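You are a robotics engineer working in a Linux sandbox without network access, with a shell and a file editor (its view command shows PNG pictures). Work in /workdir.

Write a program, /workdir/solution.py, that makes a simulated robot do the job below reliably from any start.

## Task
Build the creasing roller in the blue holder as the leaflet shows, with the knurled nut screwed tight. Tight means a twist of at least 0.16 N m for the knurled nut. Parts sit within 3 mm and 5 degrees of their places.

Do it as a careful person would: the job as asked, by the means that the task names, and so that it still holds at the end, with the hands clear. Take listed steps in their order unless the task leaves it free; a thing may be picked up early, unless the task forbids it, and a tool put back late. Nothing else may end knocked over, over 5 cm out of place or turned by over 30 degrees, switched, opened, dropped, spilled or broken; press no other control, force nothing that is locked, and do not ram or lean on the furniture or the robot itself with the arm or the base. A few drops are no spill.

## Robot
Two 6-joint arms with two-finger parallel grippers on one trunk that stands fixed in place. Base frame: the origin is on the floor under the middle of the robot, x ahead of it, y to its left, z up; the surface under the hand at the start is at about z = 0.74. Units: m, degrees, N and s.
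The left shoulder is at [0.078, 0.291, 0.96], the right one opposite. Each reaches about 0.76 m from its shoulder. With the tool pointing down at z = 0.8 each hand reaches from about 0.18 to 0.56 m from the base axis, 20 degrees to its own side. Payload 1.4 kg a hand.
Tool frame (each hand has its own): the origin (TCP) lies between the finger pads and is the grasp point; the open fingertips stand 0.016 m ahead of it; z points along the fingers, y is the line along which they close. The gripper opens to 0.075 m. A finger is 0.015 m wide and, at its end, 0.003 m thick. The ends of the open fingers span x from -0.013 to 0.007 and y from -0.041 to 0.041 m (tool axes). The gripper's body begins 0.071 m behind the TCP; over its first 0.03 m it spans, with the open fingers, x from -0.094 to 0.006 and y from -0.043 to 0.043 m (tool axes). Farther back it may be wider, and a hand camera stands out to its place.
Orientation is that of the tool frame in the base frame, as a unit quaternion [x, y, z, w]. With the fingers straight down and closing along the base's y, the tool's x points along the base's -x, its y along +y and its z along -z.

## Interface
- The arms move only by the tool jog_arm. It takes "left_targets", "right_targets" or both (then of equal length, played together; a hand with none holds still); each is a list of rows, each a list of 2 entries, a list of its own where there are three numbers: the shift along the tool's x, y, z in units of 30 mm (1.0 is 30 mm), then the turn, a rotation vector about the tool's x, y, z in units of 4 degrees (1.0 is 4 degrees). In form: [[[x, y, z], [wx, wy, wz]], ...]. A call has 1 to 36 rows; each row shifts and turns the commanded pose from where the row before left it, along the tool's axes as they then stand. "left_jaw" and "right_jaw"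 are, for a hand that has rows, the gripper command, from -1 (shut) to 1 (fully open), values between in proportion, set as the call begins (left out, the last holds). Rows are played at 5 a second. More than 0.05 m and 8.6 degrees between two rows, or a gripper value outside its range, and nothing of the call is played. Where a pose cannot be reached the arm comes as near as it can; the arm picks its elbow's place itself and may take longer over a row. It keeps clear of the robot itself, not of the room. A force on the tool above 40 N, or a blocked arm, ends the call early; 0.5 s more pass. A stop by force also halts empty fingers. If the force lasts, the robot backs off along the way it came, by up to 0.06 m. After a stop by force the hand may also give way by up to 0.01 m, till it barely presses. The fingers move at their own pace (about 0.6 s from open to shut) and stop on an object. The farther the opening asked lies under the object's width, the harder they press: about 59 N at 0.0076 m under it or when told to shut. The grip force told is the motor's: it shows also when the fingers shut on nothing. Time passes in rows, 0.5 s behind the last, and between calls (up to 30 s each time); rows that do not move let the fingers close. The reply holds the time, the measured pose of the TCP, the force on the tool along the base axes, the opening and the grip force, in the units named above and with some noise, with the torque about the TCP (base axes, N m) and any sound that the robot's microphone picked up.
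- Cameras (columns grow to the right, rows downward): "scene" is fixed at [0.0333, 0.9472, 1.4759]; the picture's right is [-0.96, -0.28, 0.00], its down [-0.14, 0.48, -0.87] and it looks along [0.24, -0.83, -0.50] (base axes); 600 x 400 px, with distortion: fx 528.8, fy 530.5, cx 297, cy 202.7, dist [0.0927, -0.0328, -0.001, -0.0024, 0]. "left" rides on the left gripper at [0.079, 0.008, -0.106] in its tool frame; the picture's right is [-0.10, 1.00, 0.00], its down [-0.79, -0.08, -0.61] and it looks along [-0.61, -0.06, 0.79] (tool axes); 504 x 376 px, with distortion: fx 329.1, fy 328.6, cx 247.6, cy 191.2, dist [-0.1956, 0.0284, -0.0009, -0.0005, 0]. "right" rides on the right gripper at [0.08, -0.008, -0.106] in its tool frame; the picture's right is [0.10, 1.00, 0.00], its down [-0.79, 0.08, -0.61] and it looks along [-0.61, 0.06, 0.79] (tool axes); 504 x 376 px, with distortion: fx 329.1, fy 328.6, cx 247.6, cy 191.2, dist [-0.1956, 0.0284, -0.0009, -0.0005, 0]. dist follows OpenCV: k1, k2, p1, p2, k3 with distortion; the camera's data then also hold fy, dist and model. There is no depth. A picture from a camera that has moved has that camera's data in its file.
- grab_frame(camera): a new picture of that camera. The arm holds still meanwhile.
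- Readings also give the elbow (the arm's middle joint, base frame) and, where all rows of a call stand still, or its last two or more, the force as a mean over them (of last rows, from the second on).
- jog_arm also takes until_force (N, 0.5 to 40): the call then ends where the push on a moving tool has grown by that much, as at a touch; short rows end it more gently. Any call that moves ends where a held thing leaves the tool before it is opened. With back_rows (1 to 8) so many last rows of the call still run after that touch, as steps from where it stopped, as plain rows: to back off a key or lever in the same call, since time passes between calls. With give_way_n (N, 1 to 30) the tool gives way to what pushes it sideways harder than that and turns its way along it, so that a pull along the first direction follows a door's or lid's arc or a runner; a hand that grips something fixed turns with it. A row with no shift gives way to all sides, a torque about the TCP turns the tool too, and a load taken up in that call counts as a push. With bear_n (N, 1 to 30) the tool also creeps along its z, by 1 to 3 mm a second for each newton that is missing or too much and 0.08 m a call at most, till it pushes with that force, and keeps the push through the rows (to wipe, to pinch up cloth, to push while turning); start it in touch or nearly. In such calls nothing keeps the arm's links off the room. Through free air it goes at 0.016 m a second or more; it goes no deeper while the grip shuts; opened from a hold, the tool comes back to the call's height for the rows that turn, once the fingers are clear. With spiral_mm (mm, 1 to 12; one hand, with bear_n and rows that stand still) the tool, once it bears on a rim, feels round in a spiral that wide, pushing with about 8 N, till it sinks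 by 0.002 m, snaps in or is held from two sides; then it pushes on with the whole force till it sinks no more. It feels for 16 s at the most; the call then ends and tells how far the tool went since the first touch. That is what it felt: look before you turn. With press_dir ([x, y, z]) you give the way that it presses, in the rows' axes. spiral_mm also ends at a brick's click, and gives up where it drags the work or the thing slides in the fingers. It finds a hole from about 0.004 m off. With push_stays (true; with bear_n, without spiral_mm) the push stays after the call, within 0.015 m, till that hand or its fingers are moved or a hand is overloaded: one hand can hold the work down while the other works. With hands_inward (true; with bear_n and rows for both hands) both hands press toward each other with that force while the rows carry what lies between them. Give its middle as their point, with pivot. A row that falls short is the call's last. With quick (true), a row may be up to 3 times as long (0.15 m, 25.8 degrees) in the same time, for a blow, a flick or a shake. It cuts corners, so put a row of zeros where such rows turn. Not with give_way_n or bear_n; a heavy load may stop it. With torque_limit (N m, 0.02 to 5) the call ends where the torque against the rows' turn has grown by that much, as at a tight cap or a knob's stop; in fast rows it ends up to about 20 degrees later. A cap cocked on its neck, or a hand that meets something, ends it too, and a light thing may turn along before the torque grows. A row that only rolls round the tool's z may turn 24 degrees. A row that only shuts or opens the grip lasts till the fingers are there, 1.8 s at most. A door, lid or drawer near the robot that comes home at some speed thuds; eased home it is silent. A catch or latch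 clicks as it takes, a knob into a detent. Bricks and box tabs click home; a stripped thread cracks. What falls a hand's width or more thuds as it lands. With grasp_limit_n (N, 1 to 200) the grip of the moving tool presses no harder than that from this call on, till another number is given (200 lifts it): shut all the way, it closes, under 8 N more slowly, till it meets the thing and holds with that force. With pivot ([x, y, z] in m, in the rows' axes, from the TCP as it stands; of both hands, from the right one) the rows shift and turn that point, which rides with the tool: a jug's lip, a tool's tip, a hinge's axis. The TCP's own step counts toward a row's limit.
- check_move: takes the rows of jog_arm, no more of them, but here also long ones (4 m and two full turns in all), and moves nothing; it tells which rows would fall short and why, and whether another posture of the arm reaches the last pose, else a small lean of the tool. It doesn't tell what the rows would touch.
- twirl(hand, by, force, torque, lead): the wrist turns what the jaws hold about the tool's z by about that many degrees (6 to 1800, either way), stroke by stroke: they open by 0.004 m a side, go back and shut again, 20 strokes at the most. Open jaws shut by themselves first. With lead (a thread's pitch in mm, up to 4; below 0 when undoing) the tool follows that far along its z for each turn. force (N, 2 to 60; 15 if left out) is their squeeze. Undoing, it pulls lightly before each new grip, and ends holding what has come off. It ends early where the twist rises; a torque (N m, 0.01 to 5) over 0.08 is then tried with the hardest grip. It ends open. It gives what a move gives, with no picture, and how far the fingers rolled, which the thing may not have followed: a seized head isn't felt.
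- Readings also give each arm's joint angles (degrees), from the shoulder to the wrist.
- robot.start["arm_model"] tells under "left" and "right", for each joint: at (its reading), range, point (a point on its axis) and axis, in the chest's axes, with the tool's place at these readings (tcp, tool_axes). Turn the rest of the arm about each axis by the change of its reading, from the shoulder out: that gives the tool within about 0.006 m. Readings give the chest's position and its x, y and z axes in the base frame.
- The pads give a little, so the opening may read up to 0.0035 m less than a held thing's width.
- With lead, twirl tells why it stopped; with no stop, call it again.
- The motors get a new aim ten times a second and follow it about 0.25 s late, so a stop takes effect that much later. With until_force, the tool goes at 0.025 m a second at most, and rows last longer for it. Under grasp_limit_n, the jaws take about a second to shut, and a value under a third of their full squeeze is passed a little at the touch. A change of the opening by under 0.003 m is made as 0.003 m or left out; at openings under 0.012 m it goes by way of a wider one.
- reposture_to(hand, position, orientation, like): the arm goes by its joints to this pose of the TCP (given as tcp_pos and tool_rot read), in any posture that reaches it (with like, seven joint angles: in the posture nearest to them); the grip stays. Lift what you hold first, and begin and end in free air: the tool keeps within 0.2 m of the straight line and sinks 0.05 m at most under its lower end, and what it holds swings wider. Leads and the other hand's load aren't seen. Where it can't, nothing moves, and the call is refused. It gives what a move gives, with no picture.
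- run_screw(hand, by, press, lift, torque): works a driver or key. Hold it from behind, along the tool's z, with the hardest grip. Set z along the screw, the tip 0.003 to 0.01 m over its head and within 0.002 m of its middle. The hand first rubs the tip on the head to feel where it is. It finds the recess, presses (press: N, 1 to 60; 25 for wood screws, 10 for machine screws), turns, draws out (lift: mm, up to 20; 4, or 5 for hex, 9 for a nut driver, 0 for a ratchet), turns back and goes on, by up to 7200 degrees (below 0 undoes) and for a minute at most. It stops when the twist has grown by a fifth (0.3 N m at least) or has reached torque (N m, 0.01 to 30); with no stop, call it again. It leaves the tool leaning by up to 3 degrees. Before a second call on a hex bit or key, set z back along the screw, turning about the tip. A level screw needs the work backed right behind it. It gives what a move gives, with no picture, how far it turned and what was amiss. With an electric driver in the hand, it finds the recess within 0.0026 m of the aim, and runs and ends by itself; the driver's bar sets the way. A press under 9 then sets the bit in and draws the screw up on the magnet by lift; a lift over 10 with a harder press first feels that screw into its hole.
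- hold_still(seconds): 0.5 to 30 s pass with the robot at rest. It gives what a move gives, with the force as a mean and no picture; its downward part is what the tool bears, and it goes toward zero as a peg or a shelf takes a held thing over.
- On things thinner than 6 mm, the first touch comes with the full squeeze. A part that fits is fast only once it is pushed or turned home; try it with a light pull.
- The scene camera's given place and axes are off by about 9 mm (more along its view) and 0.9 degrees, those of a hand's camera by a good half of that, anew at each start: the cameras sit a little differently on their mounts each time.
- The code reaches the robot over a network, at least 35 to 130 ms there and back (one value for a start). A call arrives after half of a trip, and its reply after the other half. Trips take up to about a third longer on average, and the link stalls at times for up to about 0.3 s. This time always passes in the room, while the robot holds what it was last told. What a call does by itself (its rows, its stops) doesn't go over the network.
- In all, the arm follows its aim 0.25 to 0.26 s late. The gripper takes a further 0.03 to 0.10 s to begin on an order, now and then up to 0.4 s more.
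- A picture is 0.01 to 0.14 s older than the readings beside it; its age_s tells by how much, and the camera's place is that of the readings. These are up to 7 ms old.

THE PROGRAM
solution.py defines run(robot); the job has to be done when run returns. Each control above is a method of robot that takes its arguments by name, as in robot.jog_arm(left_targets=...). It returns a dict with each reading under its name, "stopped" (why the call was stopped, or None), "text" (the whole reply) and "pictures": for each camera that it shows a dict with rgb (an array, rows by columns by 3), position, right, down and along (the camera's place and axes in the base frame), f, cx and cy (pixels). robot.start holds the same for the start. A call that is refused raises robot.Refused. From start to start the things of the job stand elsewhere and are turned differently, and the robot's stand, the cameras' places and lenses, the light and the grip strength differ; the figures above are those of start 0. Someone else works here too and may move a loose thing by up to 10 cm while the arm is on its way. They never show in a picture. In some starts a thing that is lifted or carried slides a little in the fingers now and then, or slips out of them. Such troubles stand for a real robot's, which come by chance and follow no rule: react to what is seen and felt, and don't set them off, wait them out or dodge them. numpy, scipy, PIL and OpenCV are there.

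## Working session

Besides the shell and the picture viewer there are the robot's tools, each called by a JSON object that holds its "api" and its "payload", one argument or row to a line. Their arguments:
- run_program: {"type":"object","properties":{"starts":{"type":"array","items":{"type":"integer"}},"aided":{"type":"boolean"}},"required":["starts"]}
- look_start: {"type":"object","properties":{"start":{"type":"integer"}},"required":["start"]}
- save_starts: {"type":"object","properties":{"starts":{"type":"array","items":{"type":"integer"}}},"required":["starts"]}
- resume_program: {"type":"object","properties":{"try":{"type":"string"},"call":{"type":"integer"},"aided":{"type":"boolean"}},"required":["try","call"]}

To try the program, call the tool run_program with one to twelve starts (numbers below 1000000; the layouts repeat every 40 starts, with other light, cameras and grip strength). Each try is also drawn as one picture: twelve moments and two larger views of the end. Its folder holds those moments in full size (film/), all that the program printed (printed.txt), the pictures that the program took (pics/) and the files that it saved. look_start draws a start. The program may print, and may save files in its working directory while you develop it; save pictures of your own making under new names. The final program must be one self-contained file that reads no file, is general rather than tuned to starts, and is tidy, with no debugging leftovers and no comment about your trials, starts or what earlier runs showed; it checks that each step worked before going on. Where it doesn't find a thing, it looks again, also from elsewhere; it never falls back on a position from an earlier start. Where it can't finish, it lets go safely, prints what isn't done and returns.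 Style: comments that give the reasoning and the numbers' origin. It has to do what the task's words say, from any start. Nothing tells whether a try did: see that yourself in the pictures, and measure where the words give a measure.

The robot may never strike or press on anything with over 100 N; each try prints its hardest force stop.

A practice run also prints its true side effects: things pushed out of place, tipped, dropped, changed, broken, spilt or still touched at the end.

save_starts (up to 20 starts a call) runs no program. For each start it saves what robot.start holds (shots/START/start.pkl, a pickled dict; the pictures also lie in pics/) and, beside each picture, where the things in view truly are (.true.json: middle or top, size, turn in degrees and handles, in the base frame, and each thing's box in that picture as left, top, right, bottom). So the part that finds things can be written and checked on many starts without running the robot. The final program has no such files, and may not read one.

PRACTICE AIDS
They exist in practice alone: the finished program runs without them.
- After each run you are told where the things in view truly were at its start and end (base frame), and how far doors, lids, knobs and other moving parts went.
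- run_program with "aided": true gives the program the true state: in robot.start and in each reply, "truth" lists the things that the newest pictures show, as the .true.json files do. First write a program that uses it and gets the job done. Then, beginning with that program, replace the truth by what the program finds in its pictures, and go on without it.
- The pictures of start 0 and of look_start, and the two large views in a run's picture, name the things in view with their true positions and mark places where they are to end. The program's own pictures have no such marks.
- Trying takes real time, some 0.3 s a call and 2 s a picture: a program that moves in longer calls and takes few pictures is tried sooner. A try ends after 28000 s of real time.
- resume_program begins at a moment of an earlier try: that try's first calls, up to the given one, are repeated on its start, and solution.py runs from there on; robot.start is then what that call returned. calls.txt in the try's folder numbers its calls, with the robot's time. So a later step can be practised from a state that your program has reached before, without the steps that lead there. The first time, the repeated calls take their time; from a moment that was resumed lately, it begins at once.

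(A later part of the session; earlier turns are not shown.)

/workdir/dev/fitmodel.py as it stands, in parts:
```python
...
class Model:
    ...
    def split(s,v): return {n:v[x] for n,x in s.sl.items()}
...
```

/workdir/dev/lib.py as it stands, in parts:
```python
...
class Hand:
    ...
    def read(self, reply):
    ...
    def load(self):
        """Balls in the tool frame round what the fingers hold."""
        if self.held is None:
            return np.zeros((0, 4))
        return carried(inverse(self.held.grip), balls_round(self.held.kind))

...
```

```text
truly, parts that move: gusset envelope right flap turns from 90 (shut) to 0 (open) degrees: -0 at the start, -0 to -0 on the way, -0 at the end; gusset envelope right gusset turns from 90 (shut) to 0 (open) degrees: -0 at the start, -0 to -0 on the way, -0 at the end; gusset envelope bottom flap turns from 90 (shut) to 0 (open) degrees: 0 at the start, 0 to 0 on the way, 0 at the end; gusset envelope bottom gusset turns from 90 (shut) to 0 (open) degrees: 0 at the start, 0 to 0 on the way, 0 at the end; gusset envelope top gusset turns from 90 (shut) to 0 (open) degrees: 0 at the start, 0 to 0 on the way, 0 at the end; gusset envelope top flap turns from 90 (shut) to 0 (open) degrees: 0 at the start, 0 to 0 on the way, 0 at the end; gusset envelope tab turns from 90 (shut) to 0 (open) degrees: 0 at the start, 0 to 0 on the way, 0 at the end; gusset envelope left gusset turns from 90 (shut) to 0 (open) degrees: -0 at the start, -0 to -0 on the way, -0 at the end
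Trying again: the spindle slid back into its block.
Trying again: the knurled nut slipped out of the fingers.
The creasing roller is built and its nut is tight.

start 319: the program ran to its end; ended at 757 s after 461 calls; force stops 0; side effects: none; picture: runs/054_start319/film.png
truly, at the start (base frame, m): steel spindle middle [0.511, 0.19, 0.824], turned -90.0 degrees; feed wheel middle [0.368, 0.18, 0.749], turned -151.0 degrees; short spacer middle [0.505, 0.085, 0.748], turned 154.0 degrees; creasing wheel middle [0.589, -0.204, 0.747], turned 68.0 degrees; long spacer middle [0.33, -0.038, 0.756], turned -140.0 degrees; creasing wheel middle [0.457, -0.108, 0.747], turned -12.0 degrees; steel collar middle [0.36, 0.091, 0.746], turned -60.0 degrees; knurled nut middle [0.569, -0.001, 0.747], turned 67.0 degrees; gusset envelope right flap middle [0.399, 0.381, 0.741], turned to -0.0 degrees (shut 90.0, open 0.0); spindle block middle [0.511, 0.19, 0.755], turned -90.0 degrees; gusset envelope right gusset middle [0.399, 0.41, 0.741], turned to -0.0 degrees (shut 90.0, open 0.0); gusset envelope bottom gusset middle [0.331, 0.5, 0.741], turned to 0.0 degrees (shut 90.0, open 0.0); gusset envelope bottom flap middle [0.283, 0.5, 0.741], turned to 0.0 degrees (shut 90.0, open 0.0); gusset envelope middle [0.399, 0.5, 0.741], turned -90.0 degrees; gusset envelope top gusset middle [0.469, 0.5, 0.741], turned to 0.0 degrees (shut 90.0, open 0.0); gusset envelope top flap middle [0.505, 0.5, 0.741], turned to 0.0 degrees (shut 90.0, open 0.0)
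truly, at the end (base frame, m): steel spindle middle [0.437, 0.0, 0.828], turned -93.0 degrees; feed wheel middle [0.437, 0.0, 0.789], turned -172.0 degrees; short spacer middle [0.437, 0.0, 0.806], turned 137.0 degrees; creasing wheel middle [0.436, 0.0, 0.867], turned 92.0 degrees; long spacer middle [0.437, 0.0, 0.844], turned -150.0 degrees; creasing wheel middle [0.437, 0.0, 0.821], turned -4.0 degrees; steel collar middle [0.437, 0.0, 0.88], turned -78.0 degrees; knurled nut middle [0.437, 0.0, 0.894], turned 72.0 degrees; gusset envelope right flap middle [0.399, 0.381, 0.741], turned to -0.0 degrees (shut 90.0, open 0.0); gusset envelope top gusset middle [0.469, 0.5, 0.741], turned to 0.0 degrees (shut 90.0, open 0.0); gusset envelope top flap middle [0.505, 0.5, 0.741], turned to 0.0 degrees (shut 90.0, open 0.0); spindle block middle [0.507, 0.19, 0.755], turned -90.0 degrees; gusset envelope tab middle [0.542, 0.5, 0.741], turned to 0.0 degrees (shut 90.0, open 0.0)
truly, parts that move: gusset envelope right flap turns from 90 (shut) to 0 (open) degrees: -0 at the start, -0 to -0 on the way, -0 at the end; gusset envelope right gusset turns from 90 (shut) to 0 (open) degrees: -0 at the start, -0 to -0 on the way, -0 at the end; gusset envelope bottom gusset turns from 90 (shut) to 0 (open) degrees: 0 at the start, 0 to 0 on the way, 0 at the end; gusset envelope bottom flap turns from 90 (shut) to 0 (open) degrees: 0 at the start, 0 to 0 on the way, 0 at the end; gusset envelope top gusset turns from 90 (shut) to 0 (open) degrees: 0 at the start, 0 to 0 on the way, 0 at the end; gusset envelope top flap turns from 90 (shut) to 0 (open) degrees: 0 at the start, 0 to 0 on the way, 0 at the end; gusset envelope tab turns from 90 (shut) to 0 (open) degrees: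 0 at the start, 0 to 0 on the way, 0 at the end; gusset envelope left gusset turns from 90 (shut) to 0 (open) degrees: -0 at the start, -0 to -0 on the way, -0 at the end
The creasing roller is built and its nut is tight.

start 320: the program ran to its end; ended at 755 s after 460 calls; force stops 0; side effects: none; picture: runs/054_start320/film.png
truly, at the start (base frame, m): steel spindle middle [0.365, 0.178, 0.824], turned -103.0 degrees; feed wheel middle [0.446, -0.068, 0.749], turned -84.0 degrees; short spacer middle [0.515, -0.024, 0.748], turned -60.0 degrees; creasing wheel middle [0.454, 0.062, 0.747], turned 110.0 degrees; long spacer middle [0.244, 0.026, 0.756], turned -7.0 degrees; creasing wheel middle [0.317, -0.152, 0.747], turned 25.0 degrees; steel collar middle [0.368, -0.247, 0.746], turned -170.0 degrees; knurled nut middle [0.547, 0.125, 0.747], turned -5.0 degrees; gusset envelope bottom gusset middle [0.281, 0.5, 0.741], turned to 0.0 degrees (shut 90.0, open 0.0); gusset envelope bottom flap middle [0.233, 0.5, 0.741], turned to 0.0 degrees (shut 90.0, open 0.0); gusset envelope middle [0.349, 0.5, 0.741], turned -90.0 degrees; gusset envelope right gusset middle [0.349, 0.41, 0.741], turned to -0.0 degrees (shut 90.0, open 0.0); gusset envelope right flap middle [0.349, 0.381, 0.741], turned to -0.0 degrees (shut 90.0, open 0.0); gusset envelope left gusset middle [0.349, 0.59, 0.741], turned to -0.0 degrees (shut 90.0, open 0.0); gusset envelope top gusset middle [0.419, 0.5, 0.741], turned to 0.0 degrees (shut 90.0, open 0.0); gusset envelope left flap middle [0.349, 0.619, 0.741], turned to -0.0 degrees (shut 90.0, open 0.0)
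truly, at the end (base frame, m): steel spindle middle [0.387, 0.0, 0.828], turned -93.0 degrees; feed wheel middle [0.387, 0.001, 0.789], turned -46.0 degrees; short spacer middle [0.387, 0.0, 0.806], turned -52.0 degrees; creasing wheel middle [0.387, 0.0, 0.821], turned 79.0 degrees; long spacer middle [0.387, 0.0, 0.844], turned -44.0 degrees; creasing wheel middle [0.386, 0.0, 0.867], turned 27.0 degrees; steel collar middle [0.387, 0.0, 0.88], turned -144.0 degrees; knurled nut middle [0.387, 0.0, 0.894], turned -31.0 degrees; gusset envelope right flap middle [0.349, 0.381, 0.741], turned to -0.0 degrees (shut 90.0, open 0.0); gusset envelope right gusset middle [0.349, 0.41, 0.741], turned to -0.0 degrees (shut 90.0, open 0.0); gusset envelope bottom flap middle [0.233, 0.5, 0.741], turned to 0.0 degrees (shut 90.0, open 0.0); gusset envelope bottom gusset middle [0.281, 0.5, 0.741], turned to 0.0 degrees (shut 90.0, open 0.0); gusset envelope middle [0.349, 0.5, 0.741], turned -90.0 degrees; gusset envelope top gusset middle [0.419, 0.5, 0.741], turned to 0.0 degrees (shut 90.0, open 0.0); spindle block middle [0.363, 0.178, 0.755], turned -103.0 degrees; gusset envelope left gusset middle [0.349, 0.59, 0.741], turned to -0.0 degrees (shut 90.0, open 0.0)
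truly, parts that move: gusset envelope bottom gusset turns from 90 (shut) to 0 (open) degrees: 0 at the start, 0 to 0 on the way, 0 at the end; gusset envelope bottom flap turns from 90 (shut) to 0 (open) degrees: 0 at the start, 0 to 0 on the way, 0 at the end; gusset envelope right gusset turns from 90 (shut) to 0 (open) degrees: -0 at the start, -0 to -0 on the way, -0 at the end; gusset envelope right flap turns from 90 (shut) to 0 (open) degrees: -0 at the start, -0 to -0 on the way, -0 at the end; gusset envelope left gusset turns from 90 (shut) to 0 (open) degrees: -0 at the start, -0 to -0 on the way, -0 at the end; gusset envelope top gusset turns from 90 (shut) to 0 (open) degrees: 0 at the start, 0 to 0 on the way, 0 at the end; gusset envelope left flap turns from 90 (shut) to 0 (open) degrees: -0 at the start, -0 to -0 on the way, -0 at the end; gusset envelope top flap turns from 90 (shut) to 0 (open) degrees: 0 at the start, 0 to 0 on the way, 0 at the end
The creasing roller is built and its nut is tight.

start 321: the program ran to its end; ended at 922 s after 543 calls; force stops 0; side effects: none; picture: runs/054_start321/film.png
truly, at the start (base frame, m): steel spindle middle [0.402, 0.168, 0.824], turned -86.0 degrees; feed wheel middle [0.506, 0.25, 0.749], turned 68.0 degrees; short spacer middle [0.546, -0.07, 0.748], turned -156.0 degrees; creasing wheel middle [0.416, -0.106, 0.747], turned -75.0 degrees; long spacer middle [0.536, 0.094, 0.756], turned 58.0 degrees; creasing wheel middle [0.645, -0.024, 0.747], turned -140.0 degrees; steel collar middle [0.456, 0.082, 0.746], turned -6.0 degrees; knurled nut middle [0.401, 0.09, 0.747], turned -148.0 degrees; spindle block middle [0.402, 0.168, 0.755], turned -86.0 degrees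; gusset envelope right flap middle [0.449, 0.381, 0.741], turned to -0.0 degrees (shut 90.0, open 0.0); gusset envelope right gusset middle [0.449, 0.41, 0.741], turned to -0.0 degrees (shut 90.0, open 0.0); gusset envelope bottom flap middle [0.333, 0.5, 0.741], turned to 0.0 degrees (shut 90.0, open 0.0); gusset envelope bottom gusset middle [0.381, 0.5, 0.741], turned to 0.0 degrees (shut 90.0, open 0.0); gusset envelope middle [0.449, 0.5, 0.741], turned -90.0 degrees
truly, at the end (base frame, m): steel spindle middle [0.487, 0.0, 0.828], turned -93.0 degrees; feed wheel middle [0.487, 0.0, 0.789], turned 36.0 degrees; short spacer middle [0.487, 0.0, 0.806], turned -171.0 degrees; creasing wheel middle [0.487, 0.0, 0.821], turned -65.0 degrees; long spacer middle [0.487, 0.0, 0.844], turned 46.0 degrees; creasing wheel middle [0.487, 0.0, 0.867], turned -104.0 degrees; steel collar middle [0.487, 0.001, 0.88], turned 0.0 degrees; knurled nut middle [0.487, 0.0, 0.894], turned -125.0 degrees; gusset envelope right flap middle [0.449, 0.381, 0.741], turned to -0.0 degrees (shut 90.0, open 0.0); gusset envelope right gusset middle [0.449, 0.41, 0.741], turned to -0.0 degrees (shut 90.0, open 0.0); gusset envelope middle [0.449, 0.5, 0.741], turned -90.0 degrees; spindle block middle [0.4, 0.169, 0.755], turned -86.0 degrees; gusset envelope top gusset middle [0.519, 0.5, 0.741], turned to 0.0 degrees (shut 90.0, open 0.0); gusset envelope top flap middle [0.555, 0.5, 0.741], turned to 0.0 degrees (shut 90.0, open 0.0)
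truly, parts that move: gusset envelope right flap turns from 90 (shut) to 0 (open) degrees: -0 at the start, -0 to -0 on the way, -0 at the end; gusset envelope right gusset turns from 90 (shut) to 0 (open) degrees: -0 at the start, -0 to -0 on the way, -0 at the end; gusset envelope bottom flap turns from 90 (shut) to 0 (open) degrees: 0 at the start, 0 to 0 on the way, 0 at the end; gusset envelope bottom gusset turns from 90 (shut) to 0 (open) degrees: 0 at the start, 0 to 0 on the way, 0 at the end; gusset envelope top gusset turns from 90 (shut) to 0 (open) degrees: 0 at the start, 0 to 0 on the way, 0 at the end; gusset envelope top flap turns from 90 (shut) to 0 (open) degrees: 0 at the start, 0 to 0 on the way, 0 at the end; gusset envelope left gusset turns from 90 (shut) to 0 (open) degrees: -0 at the start, -0 to -0 on the way, -0 at the end; gusset envelope left flap turns from 90 (shut) to 0 (open) degrees: -0 at the start, -0 to -0 on the way, -0 at the end
The creasing roller is built and its nut is tight.

start 322: the program ran to its end; ended at 820 s after 489 calls; force stops 0; side effects: none; picture: runs/054_start322/film.png
truly, at the start (base frame, m): steel spindle middle [0.478, 0.198, 0.824], turned -96.0 degrees; feed wheel middle [0.583, 0.308, 0.749], turned 139.0 degrees; short spacer middle [0.52, 0.014, 0.748], turned 72.0 degrees; creasing wheel middle [0.587, 0.036, 0.747], turned 38.0 degrees; long spacer middle [0.364, 0.291, 0.756], turned -38.0 degrees; creasing wheel middle [0.392, 0.112, 0.747], turned -31.0 degrees; steel collar middle [0.514, -0.092, 0.746], turned 49.0 degrees; knurled nut middle [0.582, 0.169, 0.747], turned -149.0 degrees; spindle block middle [0.478, 0.198, 0.755], turned -96.0 degrees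; gusset envelope right flap middle [0.449, 0.481, 0.741], turned to -0.0 degrees (shut 90.0, open 0.0); gusset envelope right gusset middle [0.449, 0.51, 0.741], turned to -0.0 degrees (shut 90.0, open 0.0)
truly, at the end (base frame, m): steel spindle middle [0.487, 0.1, 0.828], turned -93.0 degrees; feed wheel middle [0.487, 0.1, 0.789], turned 109.0 degrees; short spacer middle [0.487, 0.1, 0.806], turned 77.0 degrees; creasing wheel middle [0.487, 0.1, 0.821], turned 6.0 degrees; long spacer middle [0.487, 0.1, 0.844], turned -65.0 degrees; creasing wheel middle [0.487, 0.1, 0.867], turned -45.0 degrees; steel collar middle [0.487, 0.1, 0.88], turned 61.0 degrees; knurled nut middle [0.487, 0.1, 0.894], turned -163.0 degrees; gusset envelope right flap middle [0.449, 0.481, 0.741], turned to -0.0 degrees (shut 90.0, open 0.0); gusset envelope right gusset middle [0.449, 0.51, 0.741], turned to -0.0 degrees (shut 90.0, open 0.0); spindle block middle [0.474, 0.199, 0.755], turned -96.0 degrees; gusset envelope middle [0.449, 0.6, 0.741], turned -90.0 degrees; gusset envelope top gusset middle [0.519, 0.6, 0.741], turned to 0.0 degrees (shut 90.0, open 0.0)
truly, parts that move: gusset envelope right flap turns from 90 (shut) to 0 (open) degrees: -0 at the start, -0 to -0 on the way, -0 at the end; gusset envelope right gusset turns from 90 (shut) to 0 (open) degrees: -0 at the start, -0 to -0 on the way, -0 at the end; gusset envelope top gusset turns from 90 (shut) to 0 (open) degrees: 0 at the start, 0 to 0 on the way, 0 at the end; gusset envelope top flap turns from 90 (shut) to 0 (open) degrees: 0 at the start, 0 to 0 on the way, 0 at the end; gusset envelope bottom flap turns from 90 (shut) to 0 (open) degrees: 0 at the start, 0 to 0 on the way, 0 at the end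; gusset envelope bottom gusset turns from 90 (shut) to 0 (open) degrees: 0 at the start, 0 to 0 on the way, 0 at the end; gusset envelope tab turns from 90 (shut) to 0 (open) degrees: 0 at the start, 0 to 0 on the way, 0 at the end
The creasing roller is built and its nut is tight.

start 323: the program ran to its end; ended at 793 s after 489 calls; force stops 0; side effects: none; picture: runs/054_start323/film.png
truly, at the start (base frame, m): steel spindle middle [0.403, 0.152, 0.824], turned -75.0 degrees; feed wheel middle [0.39, -0.225, 0.749], turned 51.0 degrees; short spacer middle [0.371, 0.038, 0.748], turned -106.0 degrees; creasing wheel middle [0.447, 0.029, 0.747], turned -32.0 degrees; long spacer middle [0.278, 0.082, 0.756], turned 52.0 degrees; creasing wheel middle [0.244, -0.053, 0.747], turned 65.0 degrees; steel collar middle [0.306, 0.027, 0.746], turned 120.0 degrees; knurled nut middle [0.439, -0.11, 0.747], turned -75.0 degrees; spindle block middle [0.403, 0.152, 0.755], turned -75.0 degrees; gusset envelope right flap middle [0.349, 0.331, 0.741], turned to -0.0 degrees (shut 90.0, open 0.0); gusset envelope right gusset middle [0.349, 0.36, 0.741], turned to -0.0 degrees (shut 90.0, open 0.0); gusset envelope bottom gusset middle [0.281, 0.45, 0.741], turned to 0.0 degrees (shut 90.0, open 0.0); gusset envelope bottom flap middle [0.233, 0.45, 0.741], turned to 0.0 degrees (shut 90.0, open 0.0); gusset envelope middle [0.349, 0.45, 0.741], turned -90.0 degrees; gusset envelope top gusset middle [0.419, 0.45, 0.741], turned to 0.0 degrees (shut 90.0, open 0.0); gusset envelope top flap middle [0.455, 0.45, 0.741], turned to 0.0 degrees (shut 90.0, open 0.0)
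truly, at the end (base frame, m): steel spindle middle [0.387, -0.05, 0.828], turned -93.0 degrees; feed wheel middle [0.387, -0.05, 0.789], turned 62.0 degrees; short spacer middle [0.388, -0.05, 0.806], turned -134.0 degrees; creasing wheel middle [0.387, -0.05, 0.821], turned -24.0 degrees; long spacer middle [0.387, -0.05, 0.844], turned 24.0 degrees; creasing wheel middle [0.387, -0.05, 0.867], turned 16.0 degrees; steel collar middle [0.387, -0.05, 0.88], turned 101.0 degrees; knurled nut middle [0.387, -0.05, 0.894], turned -37.0 degrees; gusset envelope bottom gusset middle [0.281, 0.45, 0.741], turned to 0.0 degrees (shut 90.0, open 0.0); gusset envelope right gusset middle [0.349, 0.36, 0.741], turned to -0.0 degrees (shut 90.0, open 0.0); gusset envelope right flap middle [0.349, 0.331, 0.741], turned to -0.0 degrees (shut 90.0, open 0.0); gusset envelope middle [0.349, 0.45, 0.741], turned -90.0 degrees; gusset envelope top gusset middle [0.419, 0.45, 0.741], turned to 0.0 degrees (shut 90.0, open 0.0); gusset envelope top flap middle [0.455, 0.45, 0.741], turned to 0.0 degrees (shut 90.0, open 0.0); gusset envelope tab middle [0.492, 0.45, 0.741], turned to 0.0 degrees (shut 90.0, open 0.0); spindle block middle [0.401, 0.153, 0.755], turned -76.0 degrees
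truly, parts that move: gusset envelope right flap turns from 90 (shut) to 0 (open) degrees: -0 at the start, -0 to -0 on the way, -0 at the end; gusset envelope right gusset turns from 90 (shut) to 0 (open) degrees: -0 at the start, -0 to -0 on the way, -0 at the end; gusset envelope bottom gusset turns from 90 (shut) to 0 (open) degrees: 0 at the start, 0 to 0 on the way, 0 at the end; gusset envelope bottom flap turns from 90 (shut) to 0 (open) degrees: 0 at the start, 0 to 0 on the way, 0 at the end; gusset envelope top gusset turns from 90 (shut) to 0 (open) degrees: 0 at the start, 0 to 0 on the way, 0 at the end; gusset envelope top flap turns from 90 (shut) to 0 (open) degrees: 0 at the start, 0 to 0 on the way, 0 at the end; gusset envelope tab turns from 90 (shut) to 0 (open) degrees: 0 at the start, 0 to 0 on the way, 0 at the end; gusset envelope left gusset turns from 90 (shut) to 0 (open) degrees: -0 at the start, -0 to -0 on the way, -0 at the end
The creasing roller is built and its nut is tight.
```

View /workdir/runs/054_start318/film.png

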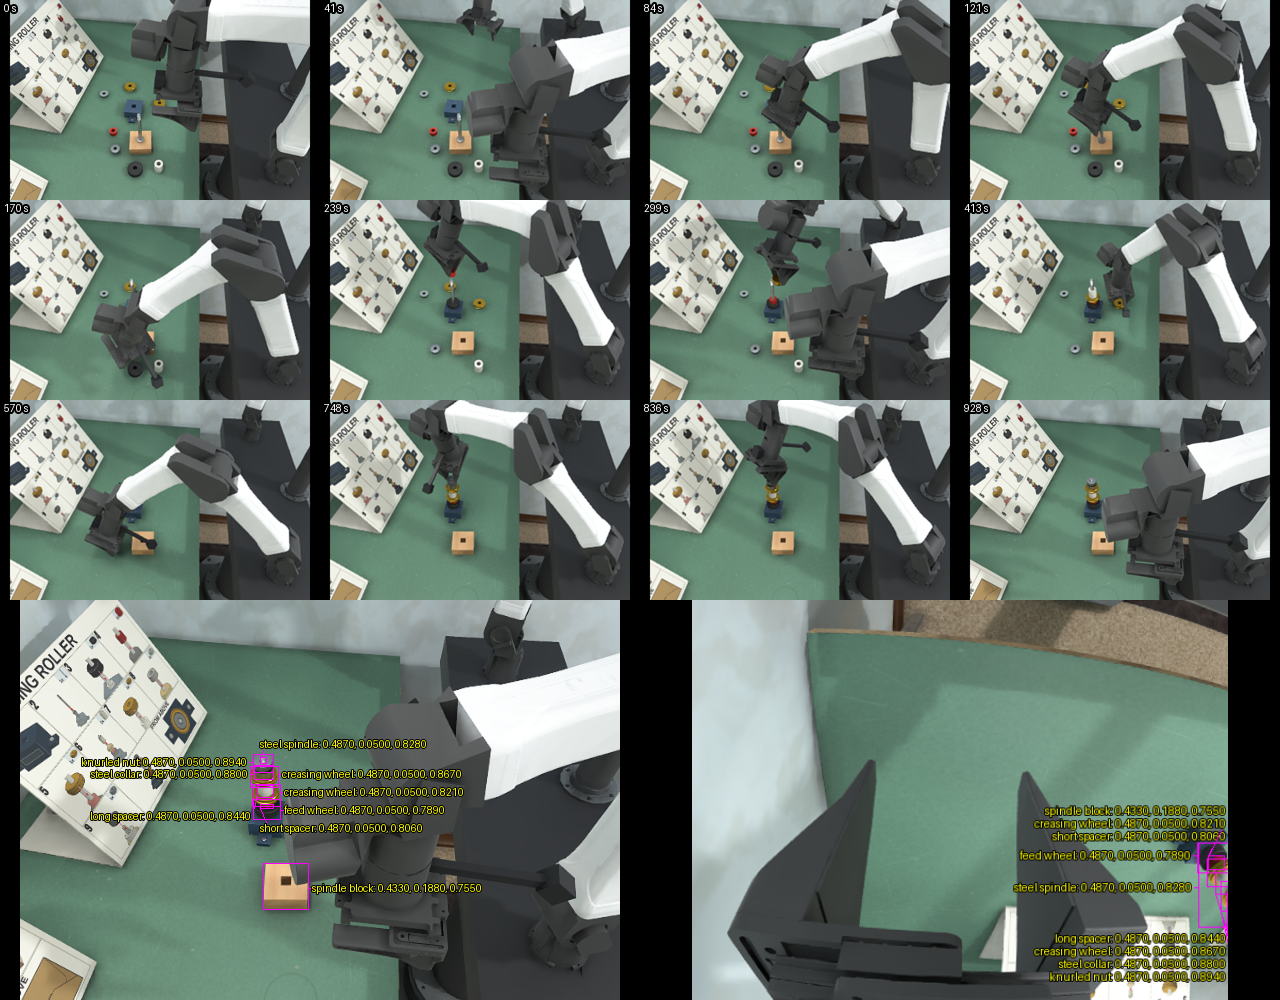

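```bash
cd /workdir; cmp solution.py dev/solution_054.py && echo same; ls runs/054_start318 runs/054_start318/film; tail -22 runs/054_start318/calls.txt | cut -c1-260; ls runs/054_start318/pics | tail -4; cat runs/054_start318/pics/$(ls runs/054_start318/pics | grep json | tail -1) | head -c 600
```

```text
same
runs/054_start318:
calls.txt
film
film.png
pics
printed.txt
solution.py

runs/054_start318/film:
00_0s.png
01_41s.png
02_84s.png
03_121s.png
04_170s.png
05_239s.png
06_299s.png
07_413s.png
08_570s.png
09_748s.png
10_836s.png
11_928s.png
525 896.4 s jog_arm
526 897.5 s jog_arm
527 902.7 s jog_arm
528 902.9 s grab_frame
529 904.4 s jog_arm
530 905.4 s jog_arm
531 906.7 s jog_arm
532 907.9 s jog_arm
533 909.2 s jog_arm
534 910.4 s jog_arm
535 911.6 s jog_arm
536 912.9 s jog_arm
537 914.2 s jog_arm
538 915.4 s jog_arm
539 916.7 s jog_arm
540 917.9 s jog_arm
541 919.0 s jog_arm
542 920.8 s jog_arm
543 921.0 s grab_frame
544 922.5 s jog_arm
545 927.2 s jog_arm
546 928.0 s jog_arm
580_left.json
580_left.png
595_left.json
595_left.png
{"position": [0.3765, 0.0238, 1.002], "right": [-0.2422, 0.969, 0.0492], "down": [0.5005, 0.0814, 0.862], "along": [0.8312, 0.2334, -0.5046], "f": 329.1, "cx": 247.6, "cy": 191.2, "fy": 328.6, "dist": [-0.1956, 0.0284, -0.0009, -0.0005, 0], "model": "radial", "age_s": 0.015}
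```

```bash
cd /workdir; python - <<'EOF'
import glob,json,cv2,numpy as np
tiles=[]
for s in range(312,324):
    d=f'runs/054_start{s}'
    L=[l.split() for l in open(d+'/calls.txt') if l[0].isdigit()]
    g=[i for i,l in enumerate(L) if l[-1]=='grab_frame']
    # calls between the picture that opens the last stroke and the closing inspection
    gaps=[b-a-1 for a,b in zip(g,g[1:])]
    print(s,'calls between the last pictures',gaps[-4:], '|', ' / '.join(open(d+'/printed.txt').read().splitlines()))
    p=sorted(glob.glob(d+'/pics/*.png'),key=lambda f:int(f.split('/')[-1].split('_')[0]))[-1]
    c=json.load(open(p[:-4]+'.json')); im=cv2.imread(p)
    t=cv2.resize(im[20:330,100:400],(300,310)); cv2.putText(t,str(s),(4,18),0,0.6,(0,255,255),2); tiles.append(t)
cv2.imwrite('v/end054.png',np.vstack([np.hstack(tiles[i:i+4]) for i in (0,4,8)]))
EOF
```

```text
312 calls between the last pictures [5, 5, 5, 14] | The creasing roller is built and its nut is tight.
313 calls between the last pictures [6, 5, 5, 15] | The creasing roller is built and its nut is tight.
314 calls between the last pictures [5, 7, 6, 16] | The creasing roller is built and its nut is tight.
315 calls between the last pictures [7, 5, 6, 11] | The creasing roller is built and its nut is tight.
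316 calls between the last pictures [6, 5, 7, 12] | Trying again: the knurled nut slipped out of the fingers. / The creasing roller is built and its nut is tight.
317 calls between the last pictures [7, 6, 5, 11] | The creasing roller is built and its nut is tight.
318 calls between the last pictures [6, 7, 5, 14] | Trying again: the spindle slid back into its block. / Trying again: the knurled nut slipped out of the fingers. / The creasing roller is built and its nut is tight.
319 calls between the last pictures [7, 7, 6, 16] | The creasing roller is built and its nut is tight.
320 calls between the last pictures [4, 6, 6, 14] | The creasing roller is built and its nut is tight.
321 calls between the last pictures [7, 5, 7, 18] | The creasing roller is built and its nut is tight.
322 calls between the last pictures [7, 7, 7, 17] | The creasing roller is built and its nut is tight.
323 calls between the last pictures [7, 6, 6, 10] | The creasing roller is built and its nut is tight.
```

View /workdir/v/end054.png

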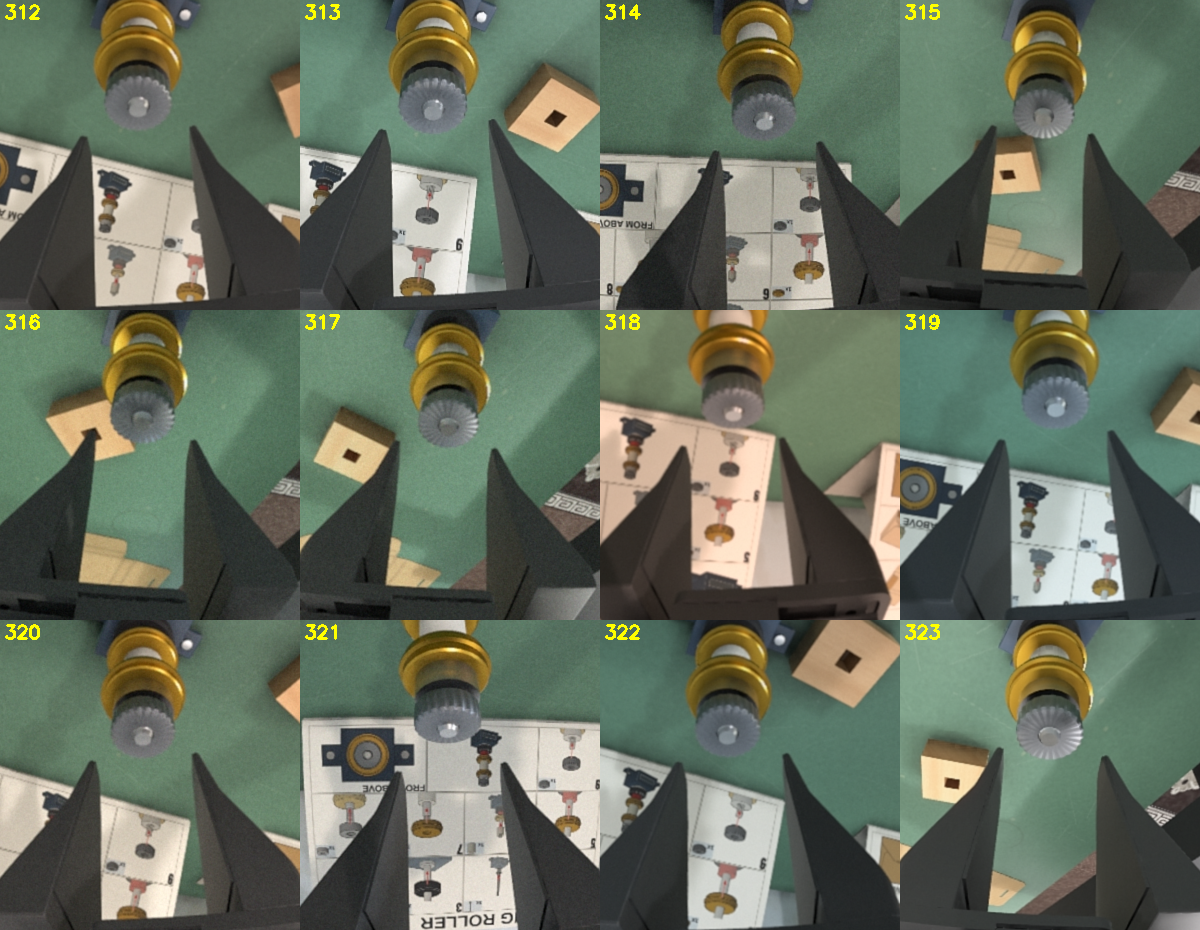

